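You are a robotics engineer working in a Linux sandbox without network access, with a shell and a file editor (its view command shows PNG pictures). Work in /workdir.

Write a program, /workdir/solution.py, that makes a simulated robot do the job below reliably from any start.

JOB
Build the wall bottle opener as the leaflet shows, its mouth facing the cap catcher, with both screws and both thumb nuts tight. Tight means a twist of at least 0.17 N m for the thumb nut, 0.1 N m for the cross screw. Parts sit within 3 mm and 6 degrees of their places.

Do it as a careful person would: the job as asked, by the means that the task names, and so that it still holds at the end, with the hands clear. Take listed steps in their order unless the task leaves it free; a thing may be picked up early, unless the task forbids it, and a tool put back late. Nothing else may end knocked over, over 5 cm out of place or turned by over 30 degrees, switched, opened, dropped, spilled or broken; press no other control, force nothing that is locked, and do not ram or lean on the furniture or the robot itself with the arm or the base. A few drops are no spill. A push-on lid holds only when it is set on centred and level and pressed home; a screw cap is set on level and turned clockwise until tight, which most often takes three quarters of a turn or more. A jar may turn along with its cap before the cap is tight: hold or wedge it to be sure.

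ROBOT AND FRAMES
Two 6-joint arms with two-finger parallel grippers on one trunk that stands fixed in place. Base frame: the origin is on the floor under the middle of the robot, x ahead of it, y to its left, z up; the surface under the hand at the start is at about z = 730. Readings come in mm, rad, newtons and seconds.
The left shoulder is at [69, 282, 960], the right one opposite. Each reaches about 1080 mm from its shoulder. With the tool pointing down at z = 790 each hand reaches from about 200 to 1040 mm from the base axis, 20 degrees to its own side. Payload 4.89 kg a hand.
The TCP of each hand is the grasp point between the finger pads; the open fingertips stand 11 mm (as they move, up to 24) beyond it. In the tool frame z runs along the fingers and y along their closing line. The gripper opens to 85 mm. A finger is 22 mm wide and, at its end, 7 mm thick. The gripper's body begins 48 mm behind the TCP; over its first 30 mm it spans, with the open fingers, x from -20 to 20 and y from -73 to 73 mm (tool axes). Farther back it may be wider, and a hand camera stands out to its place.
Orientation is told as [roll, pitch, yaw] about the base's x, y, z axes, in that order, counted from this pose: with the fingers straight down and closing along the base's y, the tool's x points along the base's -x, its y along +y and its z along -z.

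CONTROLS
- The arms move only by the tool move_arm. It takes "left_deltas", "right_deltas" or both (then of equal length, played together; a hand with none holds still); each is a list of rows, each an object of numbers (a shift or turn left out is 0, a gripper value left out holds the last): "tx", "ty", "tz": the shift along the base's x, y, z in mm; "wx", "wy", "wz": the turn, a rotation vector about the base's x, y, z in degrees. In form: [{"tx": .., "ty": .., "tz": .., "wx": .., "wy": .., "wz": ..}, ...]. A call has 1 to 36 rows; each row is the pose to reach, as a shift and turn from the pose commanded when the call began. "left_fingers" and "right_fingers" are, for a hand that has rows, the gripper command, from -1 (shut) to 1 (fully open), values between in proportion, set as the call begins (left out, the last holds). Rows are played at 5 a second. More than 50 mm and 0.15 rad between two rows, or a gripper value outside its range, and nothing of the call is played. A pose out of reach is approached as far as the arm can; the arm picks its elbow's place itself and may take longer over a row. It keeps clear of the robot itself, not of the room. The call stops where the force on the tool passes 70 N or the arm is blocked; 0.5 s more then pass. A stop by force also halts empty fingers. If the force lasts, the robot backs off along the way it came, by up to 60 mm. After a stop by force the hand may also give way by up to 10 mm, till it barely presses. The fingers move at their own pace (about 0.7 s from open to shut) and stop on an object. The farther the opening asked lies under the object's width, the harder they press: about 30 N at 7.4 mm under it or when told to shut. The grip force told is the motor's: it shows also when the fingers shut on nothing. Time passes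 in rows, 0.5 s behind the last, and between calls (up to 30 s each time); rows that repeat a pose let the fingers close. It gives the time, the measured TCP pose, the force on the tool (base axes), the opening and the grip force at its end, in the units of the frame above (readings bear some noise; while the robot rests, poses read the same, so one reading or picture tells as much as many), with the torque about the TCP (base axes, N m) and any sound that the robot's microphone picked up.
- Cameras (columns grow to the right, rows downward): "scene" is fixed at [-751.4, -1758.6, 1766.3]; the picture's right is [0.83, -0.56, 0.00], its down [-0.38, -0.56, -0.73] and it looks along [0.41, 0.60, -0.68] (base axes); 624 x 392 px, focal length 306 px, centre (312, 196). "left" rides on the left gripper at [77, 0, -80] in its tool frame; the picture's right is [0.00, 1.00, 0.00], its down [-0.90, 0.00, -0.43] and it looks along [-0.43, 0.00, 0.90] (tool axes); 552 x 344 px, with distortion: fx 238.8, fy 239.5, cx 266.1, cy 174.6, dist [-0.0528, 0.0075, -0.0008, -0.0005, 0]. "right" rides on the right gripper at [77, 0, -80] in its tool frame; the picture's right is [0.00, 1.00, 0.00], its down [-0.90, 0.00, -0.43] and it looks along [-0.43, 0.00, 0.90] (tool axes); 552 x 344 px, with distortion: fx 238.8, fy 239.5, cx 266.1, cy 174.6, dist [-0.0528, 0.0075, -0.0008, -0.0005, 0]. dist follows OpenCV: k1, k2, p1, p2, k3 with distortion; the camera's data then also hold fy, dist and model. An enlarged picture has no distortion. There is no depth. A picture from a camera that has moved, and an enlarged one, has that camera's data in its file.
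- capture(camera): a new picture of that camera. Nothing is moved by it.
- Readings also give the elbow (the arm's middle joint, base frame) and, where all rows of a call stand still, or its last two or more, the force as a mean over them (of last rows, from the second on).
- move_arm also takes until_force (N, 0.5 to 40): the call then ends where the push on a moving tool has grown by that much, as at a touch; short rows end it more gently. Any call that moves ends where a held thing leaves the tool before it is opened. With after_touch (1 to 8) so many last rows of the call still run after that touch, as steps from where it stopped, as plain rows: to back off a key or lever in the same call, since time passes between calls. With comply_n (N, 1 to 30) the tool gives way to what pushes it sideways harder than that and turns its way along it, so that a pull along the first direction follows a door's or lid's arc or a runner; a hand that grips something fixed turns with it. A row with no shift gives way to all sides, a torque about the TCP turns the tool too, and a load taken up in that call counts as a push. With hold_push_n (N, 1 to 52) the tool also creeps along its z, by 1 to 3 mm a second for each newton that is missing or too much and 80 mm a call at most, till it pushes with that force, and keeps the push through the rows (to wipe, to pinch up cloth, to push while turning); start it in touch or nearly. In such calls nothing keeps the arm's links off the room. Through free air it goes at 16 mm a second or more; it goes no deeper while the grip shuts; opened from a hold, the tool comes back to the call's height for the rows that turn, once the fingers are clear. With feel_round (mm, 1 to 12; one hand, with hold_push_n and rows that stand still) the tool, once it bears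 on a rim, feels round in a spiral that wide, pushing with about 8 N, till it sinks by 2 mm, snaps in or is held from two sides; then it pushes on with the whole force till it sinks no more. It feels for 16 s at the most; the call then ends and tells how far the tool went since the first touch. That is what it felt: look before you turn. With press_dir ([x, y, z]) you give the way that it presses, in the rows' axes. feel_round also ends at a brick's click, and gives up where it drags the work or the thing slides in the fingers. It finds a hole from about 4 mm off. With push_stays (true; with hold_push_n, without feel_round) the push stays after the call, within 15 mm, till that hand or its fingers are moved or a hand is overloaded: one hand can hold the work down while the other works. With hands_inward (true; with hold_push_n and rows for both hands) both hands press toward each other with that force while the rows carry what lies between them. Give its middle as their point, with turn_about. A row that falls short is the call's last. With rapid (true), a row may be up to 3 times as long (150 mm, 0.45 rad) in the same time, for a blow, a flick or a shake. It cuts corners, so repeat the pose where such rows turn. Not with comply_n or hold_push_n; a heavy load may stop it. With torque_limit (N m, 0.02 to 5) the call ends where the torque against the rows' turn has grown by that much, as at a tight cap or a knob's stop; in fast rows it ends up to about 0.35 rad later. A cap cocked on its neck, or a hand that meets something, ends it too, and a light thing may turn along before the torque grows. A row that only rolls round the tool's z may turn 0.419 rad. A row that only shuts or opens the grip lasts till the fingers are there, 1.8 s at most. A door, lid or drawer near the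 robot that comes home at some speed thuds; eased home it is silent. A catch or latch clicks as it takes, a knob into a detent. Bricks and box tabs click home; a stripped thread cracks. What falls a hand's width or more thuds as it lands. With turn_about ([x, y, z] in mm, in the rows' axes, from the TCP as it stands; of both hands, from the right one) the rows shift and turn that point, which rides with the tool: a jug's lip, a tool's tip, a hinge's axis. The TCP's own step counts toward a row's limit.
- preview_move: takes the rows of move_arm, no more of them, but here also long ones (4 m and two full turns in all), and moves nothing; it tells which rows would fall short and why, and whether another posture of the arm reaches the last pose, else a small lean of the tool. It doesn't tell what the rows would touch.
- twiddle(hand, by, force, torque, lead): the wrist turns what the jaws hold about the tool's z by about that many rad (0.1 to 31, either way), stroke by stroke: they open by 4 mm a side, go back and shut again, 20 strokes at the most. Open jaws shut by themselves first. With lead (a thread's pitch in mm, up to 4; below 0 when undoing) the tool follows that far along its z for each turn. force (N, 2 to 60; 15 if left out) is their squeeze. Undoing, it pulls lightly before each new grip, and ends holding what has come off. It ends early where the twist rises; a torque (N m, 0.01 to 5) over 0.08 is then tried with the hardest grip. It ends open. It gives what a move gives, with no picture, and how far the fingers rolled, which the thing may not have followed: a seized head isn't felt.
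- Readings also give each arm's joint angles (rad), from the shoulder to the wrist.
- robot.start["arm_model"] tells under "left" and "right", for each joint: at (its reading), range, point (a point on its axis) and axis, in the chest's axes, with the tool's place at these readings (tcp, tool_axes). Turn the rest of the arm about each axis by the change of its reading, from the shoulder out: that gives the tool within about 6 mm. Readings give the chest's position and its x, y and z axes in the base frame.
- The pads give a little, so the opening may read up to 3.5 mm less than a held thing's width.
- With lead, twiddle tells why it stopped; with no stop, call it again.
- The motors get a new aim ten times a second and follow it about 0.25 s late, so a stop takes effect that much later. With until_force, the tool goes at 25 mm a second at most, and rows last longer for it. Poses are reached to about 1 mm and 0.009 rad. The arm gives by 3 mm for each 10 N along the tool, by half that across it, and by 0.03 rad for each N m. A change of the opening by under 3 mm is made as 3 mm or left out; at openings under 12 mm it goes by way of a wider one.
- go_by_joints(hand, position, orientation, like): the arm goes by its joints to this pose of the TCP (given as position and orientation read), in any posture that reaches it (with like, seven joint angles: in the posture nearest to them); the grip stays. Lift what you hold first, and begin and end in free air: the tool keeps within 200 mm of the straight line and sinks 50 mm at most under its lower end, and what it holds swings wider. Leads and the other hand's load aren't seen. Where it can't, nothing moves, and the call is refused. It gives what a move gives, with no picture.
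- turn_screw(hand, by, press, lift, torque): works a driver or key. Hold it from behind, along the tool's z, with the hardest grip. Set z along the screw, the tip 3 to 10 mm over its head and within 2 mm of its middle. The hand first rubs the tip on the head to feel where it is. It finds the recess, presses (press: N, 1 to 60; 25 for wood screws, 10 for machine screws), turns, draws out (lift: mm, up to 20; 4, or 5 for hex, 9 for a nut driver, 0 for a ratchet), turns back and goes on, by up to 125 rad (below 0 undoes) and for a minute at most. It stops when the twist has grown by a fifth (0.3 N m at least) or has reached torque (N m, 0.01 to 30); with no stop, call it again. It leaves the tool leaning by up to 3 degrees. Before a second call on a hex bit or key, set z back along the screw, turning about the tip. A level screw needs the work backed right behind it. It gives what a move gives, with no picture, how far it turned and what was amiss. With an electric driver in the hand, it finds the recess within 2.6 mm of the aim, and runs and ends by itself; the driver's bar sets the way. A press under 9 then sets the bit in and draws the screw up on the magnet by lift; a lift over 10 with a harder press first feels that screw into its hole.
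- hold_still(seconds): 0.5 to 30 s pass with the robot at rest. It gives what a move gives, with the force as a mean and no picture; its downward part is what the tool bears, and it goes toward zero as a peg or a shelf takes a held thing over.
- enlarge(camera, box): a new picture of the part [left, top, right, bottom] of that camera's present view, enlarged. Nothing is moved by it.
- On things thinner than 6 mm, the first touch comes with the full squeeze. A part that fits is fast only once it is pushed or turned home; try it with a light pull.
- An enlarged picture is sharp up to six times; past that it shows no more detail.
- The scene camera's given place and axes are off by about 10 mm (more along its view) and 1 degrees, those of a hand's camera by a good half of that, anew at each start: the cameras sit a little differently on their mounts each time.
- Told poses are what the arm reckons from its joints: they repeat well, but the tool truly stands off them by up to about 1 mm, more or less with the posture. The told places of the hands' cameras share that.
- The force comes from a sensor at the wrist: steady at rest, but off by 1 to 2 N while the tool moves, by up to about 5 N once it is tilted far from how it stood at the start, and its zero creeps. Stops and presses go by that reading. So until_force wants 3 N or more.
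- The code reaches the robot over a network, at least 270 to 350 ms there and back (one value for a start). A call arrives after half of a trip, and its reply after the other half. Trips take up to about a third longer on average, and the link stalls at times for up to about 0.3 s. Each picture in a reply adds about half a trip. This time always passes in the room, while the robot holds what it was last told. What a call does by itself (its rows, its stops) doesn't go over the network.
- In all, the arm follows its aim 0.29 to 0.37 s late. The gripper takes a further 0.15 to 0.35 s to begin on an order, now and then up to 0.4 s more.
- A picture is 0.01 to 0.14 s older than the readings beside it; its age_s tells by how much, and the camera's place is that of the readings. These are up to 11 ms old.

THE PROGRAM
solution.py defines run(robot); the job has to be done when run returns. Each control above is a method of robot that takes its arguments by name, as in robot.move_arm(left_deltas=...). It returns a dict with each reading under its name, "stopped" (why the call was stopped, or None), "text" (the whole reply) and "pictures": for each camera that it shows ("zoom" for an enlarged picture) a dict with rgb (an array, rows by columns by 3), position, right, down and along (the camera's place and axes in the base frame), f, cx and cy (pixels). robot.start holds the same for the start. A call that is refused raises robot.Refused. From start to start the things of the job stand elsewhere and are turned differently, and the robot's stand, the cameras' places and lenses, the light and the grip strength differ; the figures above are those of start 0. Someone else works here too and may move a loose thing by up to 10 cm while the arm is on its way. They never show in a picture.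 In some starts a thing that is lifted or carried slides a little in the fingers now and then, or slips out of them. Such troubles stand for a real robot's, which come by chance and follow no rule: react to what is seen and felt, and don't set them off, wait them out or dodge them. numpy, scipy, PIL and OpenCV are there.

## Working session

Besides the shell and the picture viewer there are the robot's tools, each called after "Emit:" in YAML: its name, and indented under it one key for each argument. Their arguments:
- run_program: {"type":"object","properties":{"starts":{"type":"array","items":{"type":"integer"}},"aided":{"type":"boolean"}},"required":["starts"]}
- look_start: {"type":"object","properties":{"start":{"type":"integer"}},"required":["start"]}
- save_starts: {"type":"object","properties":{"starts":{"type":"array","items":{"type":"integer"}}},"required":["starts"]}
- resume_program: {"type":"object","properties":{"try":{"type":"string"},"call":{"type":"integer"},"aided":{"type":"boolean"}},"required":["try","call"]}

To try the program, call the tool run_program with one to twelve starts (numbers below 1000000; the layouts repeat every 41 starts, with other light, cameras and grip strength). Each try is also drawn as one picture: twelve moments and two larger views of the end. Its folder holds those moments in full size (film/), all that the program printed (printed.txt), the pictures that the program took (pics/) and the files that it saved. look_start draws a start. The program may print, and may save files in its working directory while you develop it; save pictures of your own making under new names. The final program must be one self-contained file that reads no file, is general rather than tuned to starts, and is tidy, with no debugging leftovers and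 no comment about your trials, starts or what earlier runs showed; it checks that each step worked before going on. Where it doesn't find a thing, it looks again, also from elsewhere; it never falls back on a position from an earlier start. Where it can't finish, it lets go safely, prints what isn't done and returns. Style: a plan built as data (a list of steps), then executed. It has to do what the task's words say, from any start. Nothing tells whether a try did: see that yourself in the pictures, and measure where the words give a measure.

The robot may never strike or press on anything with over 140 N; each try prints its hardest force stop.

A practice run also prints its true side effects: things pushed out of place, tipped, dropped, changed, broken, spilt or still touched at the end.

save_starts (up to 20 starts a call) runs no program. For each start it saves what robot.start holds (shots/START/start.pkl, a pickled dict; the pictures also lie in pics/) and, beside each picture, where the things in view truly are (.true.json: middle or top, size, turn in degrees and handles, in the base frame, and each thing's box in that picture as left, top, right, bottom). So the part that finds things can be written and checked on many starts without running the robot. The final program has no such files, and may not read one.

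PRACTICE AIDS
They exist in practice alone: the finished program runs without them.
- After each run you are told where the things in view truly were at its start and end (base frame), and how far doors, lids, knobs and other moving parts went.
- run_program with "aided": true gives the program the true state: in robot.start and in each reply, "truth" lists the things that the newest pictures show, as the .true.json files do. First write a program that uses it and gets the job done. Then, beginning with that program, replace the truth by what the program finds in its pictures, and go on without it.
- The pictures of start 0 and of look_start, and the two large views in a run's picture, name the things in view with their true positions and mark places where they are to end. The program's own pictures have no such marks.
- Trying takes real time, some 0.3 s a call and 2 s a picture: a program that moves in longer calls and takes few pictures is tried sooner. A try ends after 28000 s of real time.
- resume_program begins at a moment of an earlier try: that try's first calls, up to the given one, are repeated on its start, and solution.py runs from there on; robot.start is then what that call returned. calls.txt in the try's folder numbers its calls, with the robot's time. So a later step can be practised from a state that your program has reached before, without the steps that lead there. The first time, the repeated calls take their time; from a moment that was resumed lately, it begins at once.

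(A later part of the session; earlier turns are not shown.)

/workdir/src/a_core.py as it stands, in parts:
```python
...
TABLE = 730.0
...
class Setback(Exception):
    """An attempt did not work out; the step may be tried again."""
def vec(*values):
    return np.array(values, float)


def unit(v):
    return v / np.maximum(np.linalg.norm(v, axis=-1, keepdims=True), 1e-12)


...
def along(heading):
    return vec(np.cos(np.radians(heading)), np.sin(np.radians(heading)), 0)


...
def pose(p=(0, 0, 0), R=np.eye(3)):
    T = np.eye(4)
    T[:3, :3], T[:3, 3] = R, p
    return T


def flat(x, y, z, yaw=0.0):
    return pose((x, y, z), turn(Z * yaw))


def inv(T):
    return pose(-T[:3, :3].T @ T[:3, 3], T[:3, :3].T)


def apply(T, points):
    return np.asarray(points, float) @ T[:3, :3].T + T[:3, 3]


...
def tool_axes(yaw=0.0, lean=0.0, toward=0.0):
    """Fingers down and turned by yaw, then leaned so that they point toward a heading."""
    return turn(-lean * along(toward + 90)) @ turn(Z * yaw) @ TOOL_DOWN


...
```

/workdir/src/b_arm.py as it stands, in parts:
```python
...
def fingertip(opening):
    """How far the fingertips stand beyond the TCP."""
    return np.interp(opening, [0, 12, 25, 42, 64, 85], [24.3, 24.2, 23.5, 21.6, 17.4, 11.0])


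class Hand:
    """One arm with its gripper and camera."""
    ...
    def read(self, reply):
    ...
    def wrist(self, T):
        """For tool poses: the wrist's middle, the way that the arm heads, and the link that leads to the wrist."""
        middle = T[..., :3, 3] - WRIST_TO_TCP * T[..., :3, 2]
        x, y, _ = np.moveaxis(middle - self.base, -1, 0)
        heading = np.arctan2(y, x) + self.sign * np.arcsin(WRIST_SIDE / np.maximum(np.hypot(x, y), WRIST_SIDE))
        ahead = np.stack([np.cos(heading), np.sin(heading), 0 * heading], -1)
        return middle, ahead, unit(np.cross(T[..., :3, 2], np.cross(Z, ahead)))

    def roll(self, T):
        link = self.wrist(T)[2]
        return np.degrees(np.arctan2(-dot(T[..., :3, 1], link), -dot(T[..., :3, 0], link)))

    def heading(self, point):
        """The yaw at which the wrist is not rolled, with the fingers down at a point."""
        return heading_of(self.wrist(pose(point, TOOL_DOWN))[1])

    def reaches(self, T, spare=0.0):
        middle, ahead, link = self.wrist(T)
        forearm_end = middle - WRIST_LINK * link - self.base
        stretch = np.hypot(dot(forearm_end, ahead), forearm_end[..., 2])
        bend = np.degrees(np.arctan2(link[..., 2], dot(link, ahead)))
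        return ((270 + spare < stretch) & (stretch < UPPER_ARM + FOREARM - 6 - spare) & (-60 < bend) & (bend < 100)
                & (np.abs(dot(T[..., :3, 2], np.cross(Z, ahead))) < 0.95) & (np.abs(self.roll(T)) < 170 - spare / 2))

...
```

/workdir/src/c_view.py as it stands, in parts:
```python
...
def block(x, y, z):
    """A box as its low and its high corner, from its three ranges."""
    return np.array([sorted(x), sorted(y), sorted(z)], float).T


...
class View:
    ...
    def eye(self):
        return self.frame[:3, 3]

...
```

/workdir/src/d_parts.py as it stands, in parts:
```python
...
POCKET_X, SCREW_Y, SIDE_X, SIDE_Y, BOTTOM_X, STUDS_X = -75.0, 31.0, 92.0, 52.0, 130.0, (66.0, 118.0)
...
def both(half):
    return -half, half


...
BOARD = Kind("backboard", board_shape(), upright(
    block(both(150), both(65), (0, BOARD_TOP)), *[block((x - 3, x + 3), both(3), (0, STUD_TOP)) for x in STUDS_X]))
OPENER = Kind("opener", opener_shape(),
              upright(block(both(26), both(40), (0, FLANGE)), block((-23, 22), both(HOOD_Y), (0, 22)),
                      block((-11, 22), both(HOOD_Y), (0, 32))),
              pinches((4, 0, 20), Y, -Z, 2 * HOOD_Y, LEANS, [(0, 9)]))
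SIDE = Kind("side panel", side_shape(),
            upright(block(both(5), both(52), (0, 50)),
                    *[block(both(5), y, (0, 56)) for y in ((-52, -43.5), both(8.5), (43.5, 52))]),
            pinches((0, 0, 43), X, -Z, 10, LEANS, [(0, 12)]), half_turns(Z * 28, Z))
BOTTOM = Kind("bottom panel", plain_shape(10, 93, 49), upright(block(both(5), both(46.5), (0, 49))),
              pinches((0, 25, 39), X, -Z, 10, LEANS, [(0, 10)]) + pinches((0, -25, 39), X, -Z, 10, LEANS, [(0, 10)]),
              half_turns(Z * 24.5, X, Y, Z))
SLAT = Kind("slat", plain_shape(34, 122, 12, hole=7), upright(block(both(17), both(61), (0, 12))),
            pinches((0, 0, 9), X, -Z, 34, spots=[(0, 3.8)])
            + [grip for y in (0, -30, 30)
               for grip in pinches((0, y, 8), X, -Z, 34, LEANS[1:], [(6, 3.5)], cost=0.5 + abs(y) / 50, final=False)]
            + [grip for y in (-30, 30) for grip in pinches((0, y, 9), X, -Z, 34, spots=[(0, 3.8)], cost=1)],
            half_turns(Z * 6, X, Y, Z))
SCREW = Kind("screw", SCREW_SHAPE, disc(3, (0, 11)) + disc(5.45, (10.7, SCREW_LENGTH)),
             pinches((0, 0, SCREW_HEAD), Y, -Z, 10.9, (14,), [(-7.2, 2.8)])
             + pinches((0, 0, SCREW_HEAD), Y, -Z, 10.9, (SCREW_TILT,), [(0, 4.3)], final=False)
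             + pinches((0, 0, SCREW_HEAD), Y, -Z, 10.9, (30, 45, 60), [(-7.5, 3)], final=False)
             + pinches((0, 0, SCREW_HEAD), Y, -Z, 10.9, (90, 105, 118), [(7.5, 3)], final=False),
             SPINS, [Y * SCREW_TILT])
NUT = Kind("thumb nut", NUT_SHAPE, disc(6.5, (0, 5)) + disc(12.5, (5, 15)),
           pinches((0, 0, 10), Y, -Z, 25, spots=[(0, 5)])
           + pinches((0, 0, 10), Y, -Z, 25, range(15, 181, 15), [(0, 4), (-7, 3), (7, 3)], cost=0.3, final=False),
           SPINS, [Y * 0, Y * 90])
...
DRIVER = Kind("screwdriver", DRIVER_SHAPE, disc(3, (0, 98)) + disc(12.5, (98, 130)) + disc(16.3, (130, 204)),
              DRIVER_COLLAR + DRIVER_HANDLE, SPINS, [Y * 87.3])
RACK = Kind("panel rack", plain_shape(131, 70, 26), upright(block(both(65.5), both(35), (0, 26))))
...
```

View /workdir/pics/a.png

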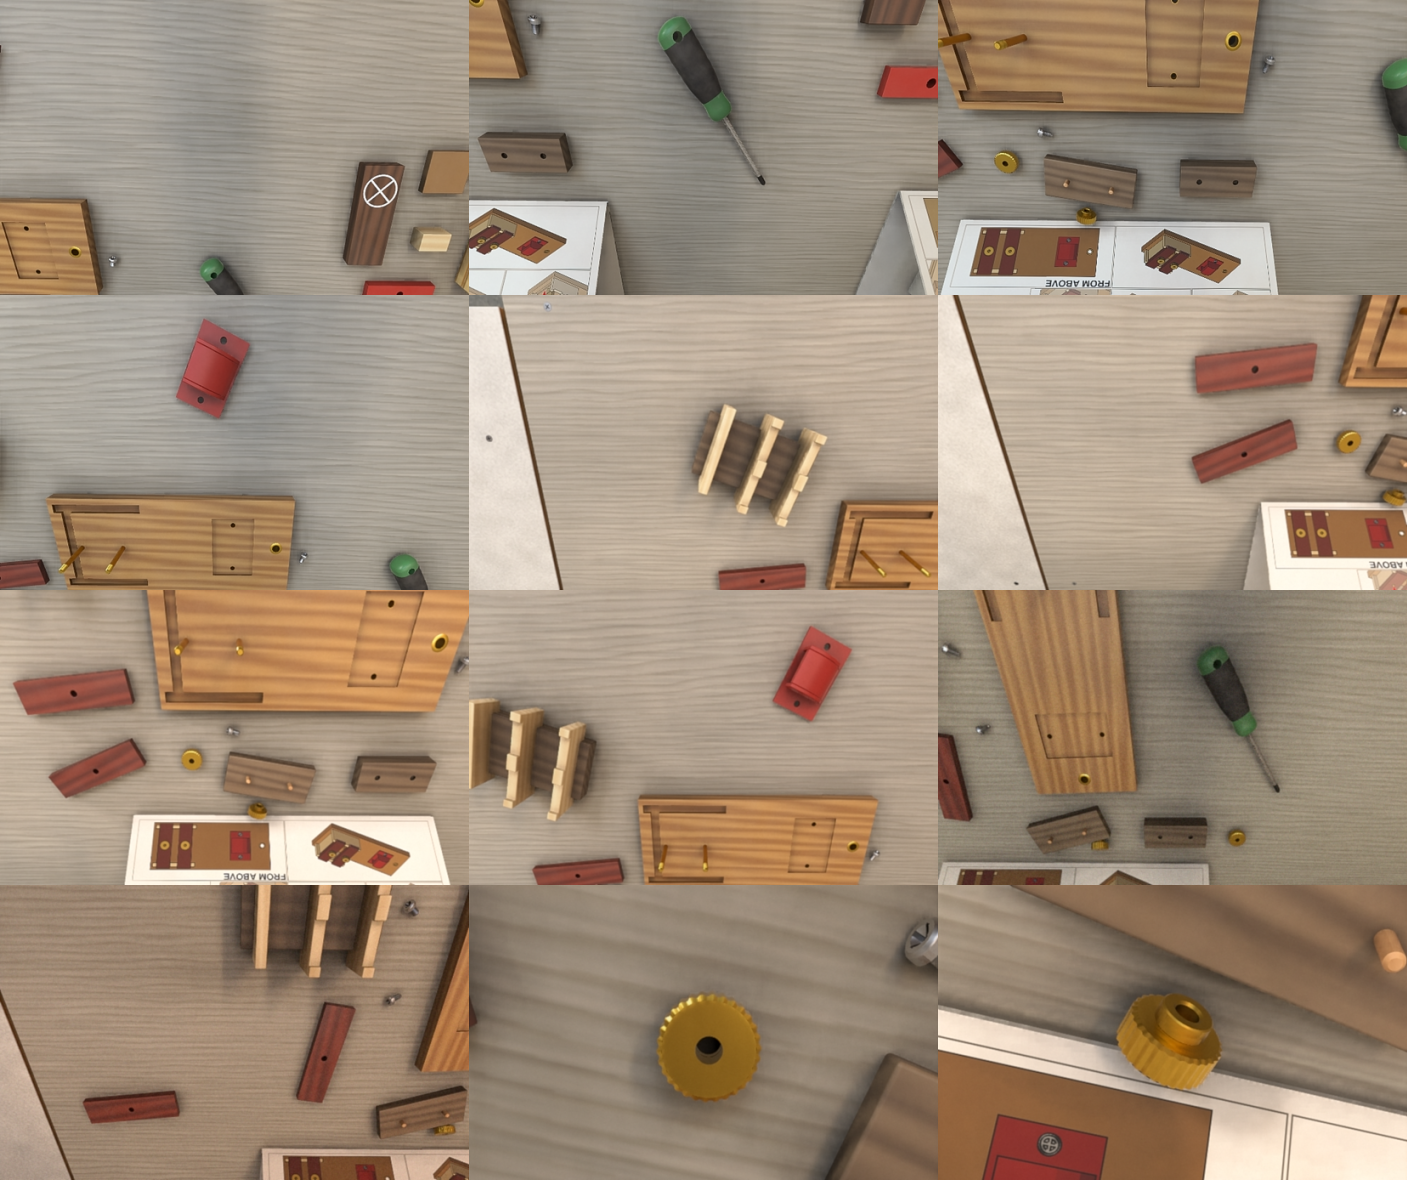

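```bash
cd /workdir && cat > src/e_plan.py <<'E'


# ---------------------------------------------------------------------------------------------------------------------
# Room for the arm, and the choice of grips
# ---------------------------------------------------------------------------------------------------------------------

MAP_CORNER, MAP_SIZE = vec(300, -800), (1000, 1600)


@dataclass(eq=False)
class Thing:
    kind: Kind
    pose: np.ndarray
    place: np.ndarray = None

    @property
    def middle(self):
        return apply(self.pose, self.kind.middle)


def skin(box, spacing):
    """Points all over a box."""
    axes = [np.linspace(a, b, int(np.ceil((b - a) / spacing)) + 1) for a, b in box.T]
    points = np.array(list(itertools.product(*axes)))
    return points[np.any((points == box[0]) | (points == box[1]), axis=1)]


FINGER = np.r_[skin(block(both(11), (0, 7), (-7, 0)), 5), skin(block(both(11), (0, 14), (-38, -7)), 6)]
KNUCKLE = np.r_[skin(block(both(14), (0, 26), (-52, -39)), 13), skin(block(both(20), (0, 30), (-72, -58)), 14)]
BODY = np.concatenate(
    [skin(box, 18) for box in (block(both(20), both(68), (-98, -66)), block((-57, -30), both(18), (-125, -83)),
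                               block((60, 99), both(14), (-118, -83)))]
    + [[39 * along(a) + z * Z for a in range(0, 360, 24) for z in range(-205, -99, 21)]])
BALL = 48 * unit(np.array([p for p in itertools.product((-1, 0, 1), (-1, 0, 1), (-1, 0)) if any(p)], float))


def carried(poses, points):
    return points @ np.swapaxes(poses[:, :3, :3], 1, 2) + poses[:, None, :3, 3]


class Relief:
    """The height of everything on the table, mm by mm."""

    def __init__(self, things):
        self.heights = np.full(MAP_SIZE, TABLE, np.float32)
        self.widened = {0: self.heights}
        for thing in things:
            for T, box in thing.kind.bulk:
                self.add(thing.pose @ T, box)

    def add(self, T, box):
        corners = apply(T, list(itertools.product(*box.T)))[:, :2] - MAP_CORNER
        low, high = (np.clip(c, 0, MAP_SIZE).astype(int) for c in (corners.min(0), corners.max(0) + 2))
        x, y = np.mgrid[low[0]:high[0], low[1]:high[1]]
        feet = apply(inv(T), np.stack([x + MAP_CORNER[0], y + MAP_CORNER[1], 0 * x], -1))
        up = np.where(np.abs(T[2, :3]) < 1e-9, 1e-9, T[2, :3])
        a, b = (box[0] - feet) / up, (box[1] - feet) / up
        bottom, top = np.minimum(a, b).max(-1), np.maximum(a, b).min(-1)
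        self.heights[x, y] = np.maximum(self.heights[x, y], np.where(top >= bottom, top, 0))

    def at(self, points, margin=0):
        """The greatest height within a margin of each point."""
        if margin not in self.widened:
            self.widened[margin] = cv2.dilate(
                self.heights, cv2.getStructuringElement(cv2.MORPH_ELLIPSE, (2 * margin + 1,) * 2))
        cells = np.clip(np.round(points[..., :2] - MAP_CORNER), 0, np.subtract(MAP_SIZE, 1)).astype(int)
        return self.widened[margin][cells[..., 0], cells[..., 1]]

    def above(self, points, margin):
        return (points[..., 2] - self.at(points, margin)).min(-1)

    def room(self, hand, poses, width, opening, margin=1):
        """How far the hand could sink from each pose while its fingers are anywhere from a width to an opening."""
        def pair(points, span):
            points = points + vec(0, span / 2, fingertip(width))
            return np.r_[points, points * vec(1, -1, 1)]
        fingers = np.concatenate([pair(FINGER, span) for span in np.linspace(width, opening, 2 + int(opening - width) // 16)])
        middle, ahead, link = hand.wrist(poses)
        elbow_side = hand.sign * np.cross(Z, ahead)
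        joints = np.stack([middle, middle - 50 * link] + [middle - 105 * link + s * elbow_side for s in (0, 45, 90, 135)], 1)
        return np.min([self.above(carried(poses, fingers), margin),
                       self.above(carried(poses, np.r_[pair(KNUCKLE, opening), BODY]), 8) - 4,
                       self.above((joints[:, :, None] + BALL).reshape(len(poses), -1, 3), 20) - 15], axis=0)

    def shows(self, point, eye):
        path = point + np.outer(np.arange(4, 200, 2), unit(eye - point))
        return self.above(path, 0) > 0


def holds(relief, hand, T, kind, grips, hardness=1.0):
    """For each grip, the best tool pose for a thing at this pose, and its cost; that is infinite if none will do."""
    costs, best = np.full(len(grips), np.inf), np.zeros((len(grips), 4, 4))
    for i, grip in enumerate(grips):
        poses = T @ np.array(kind.twins) @ grip.tool
        poses = poses[(np.abs(poses[:, 2, 1]) < 0.2) & (poses[:, 2, 2] < -0.4)]
        poses = poses[hand.reaches(poses) & hand.reaches(poses + pose(Z * 70) - np.eye(4))] if len(poses) else poses
        poses = poses[relief.room(hand, poses, grip.width, grip.width + 6) > 0.3] if len(poses) else poses
        if len(poses):
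            tight = relief.room(hand, poses, grip.width, grip.width + 9, margin=3) < 0
            cost = (hardness * (np.degrees(np.arccos(np.clip(-poses[:, 2, 2], -1, 1))) / 45) ** 2 + 10 * np.abs(poses[:, 2, 1])
                    + 0.8 * tight + 0.5 * ~hand.reaches(poses, 25) + 0.4 * (hand.roll(poses) / 170) ** 2)
            costs[i], best[i] = cost.min() + grip.cost / 2, poses[cost.argmin()]
    return costs, best


@dataclass
class Leg:
    """One carry: by this hand in this grip, from one tool pose to another, where the thing then has its pose."""
    hand: Hand
    grip: Grip
    start: np.ndarray
    end: np.ndarray
    pose: np.ndarray
    last: bool


def next_leg(relief, hands, thing, goal, stops, hardness=2.0):
    """The first carry of the cheapest way to bring a thing to its goal, if need be by way of stops on the table."""
    kind, stop_cost = thing.kind, 2.5
    final = np.array([0 if grip.final else np.inf for grip in kind.grips])

    def table(T, hardness=1.0):
        costs, poses = zip(*[holds(relief, hand, T, kind, kind.grips, hardness) for hand in hands])
        return np.array(costs), np.array(poses)

    (first, starts), (last, ends) = table(thing.pose), table(goal, hardness)
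    options = [(first + last + final, ends, goal, True)]
    if options[0][0].min() > (last + final).min() + stop_cost + 1.5:
        tables = [table(T) for T in stops]
        onward = np.array([(costs + last + final).min() for costs, _ in tables])
        between = np.array([[(a + b).min() for b, _ in tables] for a, _ in tables])
        for _ in range(2):
            onward = np.minimum(onward, (between + onward + stop_cost).min(1))
        options += [(first + costs + stop_cost + rest, poses, T, False) for T, (costs, poses), rest in zip(stops, tables, onward)]
    costs, poses, T, is_last = min(options, key=lambda option: option[0].min())
    if np.isinf(costs.min()):
        raise Setback(f"there is no way to take the {kind.name}")
    h, g = np.unravel_index(costs.argmin(), costs.shape)
    return Leg(hands[h], kind.grips[g], starts[h, g], poses[h, g], T, is_last)
E
cat > /tmp/v.py <<'E'
exec(open('/workdir/dev/common.py').read())
import json
class Rb: pass
names={'oak backboard':BOARD,'cast opener':OPENER,'notched catcher side':SIDE,'catcher bottom':BOTTOM,'front slat':SLAT,'cross screw':SCREW,'thumb nut':NUT,'cross screwdriver':DRIVER,'panel rack':RACK}
for k in range(41):
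    r=Rb(); r.start=pickle.load(open(f'shots/{k}/start.pkl','rb'))
    L,R=Hand(r,'left'),Hand(r,'right')
    tr=json.load(open(f'shots/{k}/pics/000_scene.true.json')); tr=tr if isinstance(tr,list) else tr['things']
    b=[t for t in tr if t['name']=='oak backboard'][0]; B=flat(*b['centre'][:2],730,b['yaw'])
    def spare(p):
        out=[]
        for h in (L,R):
            T=pose(p,tool_axes(h.heading(p))); out.append(max([s for s in range(-60,100,2) if h.reaches(T,s)],default=-99))
        return out
    s=[spare(apply(B,(x,0,105+40))) for x in STUDS_X]; d=[spare(apply(B,(-75,y,26+183+15))) for y in (-31,31)]
    if min(max(q) for q in s)<20 or max(np.min(d,0))<20 or np.min(d,0)[1]<10: print(k,b['centre'],b['yaw'],'studs',s,'drive',d)
E
python3 /tmp/v.py
```

```text
0 [744.0, 70.0, 771.0] -90.0 studs [[98, 98], [76, 98]] drive [[98, 20], [98, -26]]
1 [768.0, 50.0, 771.0] -90.0 studs [[72, 88], [44, 98]] drive [[98, 16], [86, -32]]
4 [768.0, 0.0, 771.0] -90.0 studs [[46, 98], [16, 98]] drive [[98, 44], [68, -4]]
14 [806.0, -97.0, 771.0] -177.0 studs [[48, 98], [86, 98]] drive [[-99, -8], [-99, 10]]
16 [764.0, 89.0, 771.0] -92.0 studs [[98, 74], [72, 98]] drive [[98, -8], [98, -54]]
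17 [817.0, -43.0, 771.0] -91.0 studs [[-18, 86], [-48, 98]] drive [[58, 28], [6, -24]]
21 [789.0, -29.0, 771.0] -97.0 studs [[18, 98], [-6, 98]] drive [[84, 36], [28, -12]]
23 [768.0, 0.0, 771.0] -90.0 studs [[46, 98], [16, 98]] drive [[98, 44], [68, -4]]
25 [655.0, 249.0, 771.0] -163.0 studs [[98, 64], [98, 98]] drive [[98, -99], [98, -58]]
27 [616.0, 197.0, 771.0] -171.0 studs [[98, 98], [98, 98]] drive [[98, -22], [98, 12]]
30 [745.0, 83.0, 771.0] -81.0 studs [[98, 82], [66, 98]] drive [[98, 24], [98, -28]]
31 [775.0, 71.0, 771.0] -91.0 studs [[78, 72], [52, 98]] drive [[98, -4], [86, -50]]
34 [721.0, 90.0, 771.0] -91.0 studs [[98, 98], [98, 98]] drive [[98, 24], [98, -22]]
39 [829.0, 95.0, 771.0] -93.0 studs [[44, 16], [22, 44]] drive [[98, -99], [42, -99]]
40 [814.0, 4.0, 771.0] -89.0 studs [[8, 68], [-20, 88]] drive [[84, 8], [30, -42]]
```

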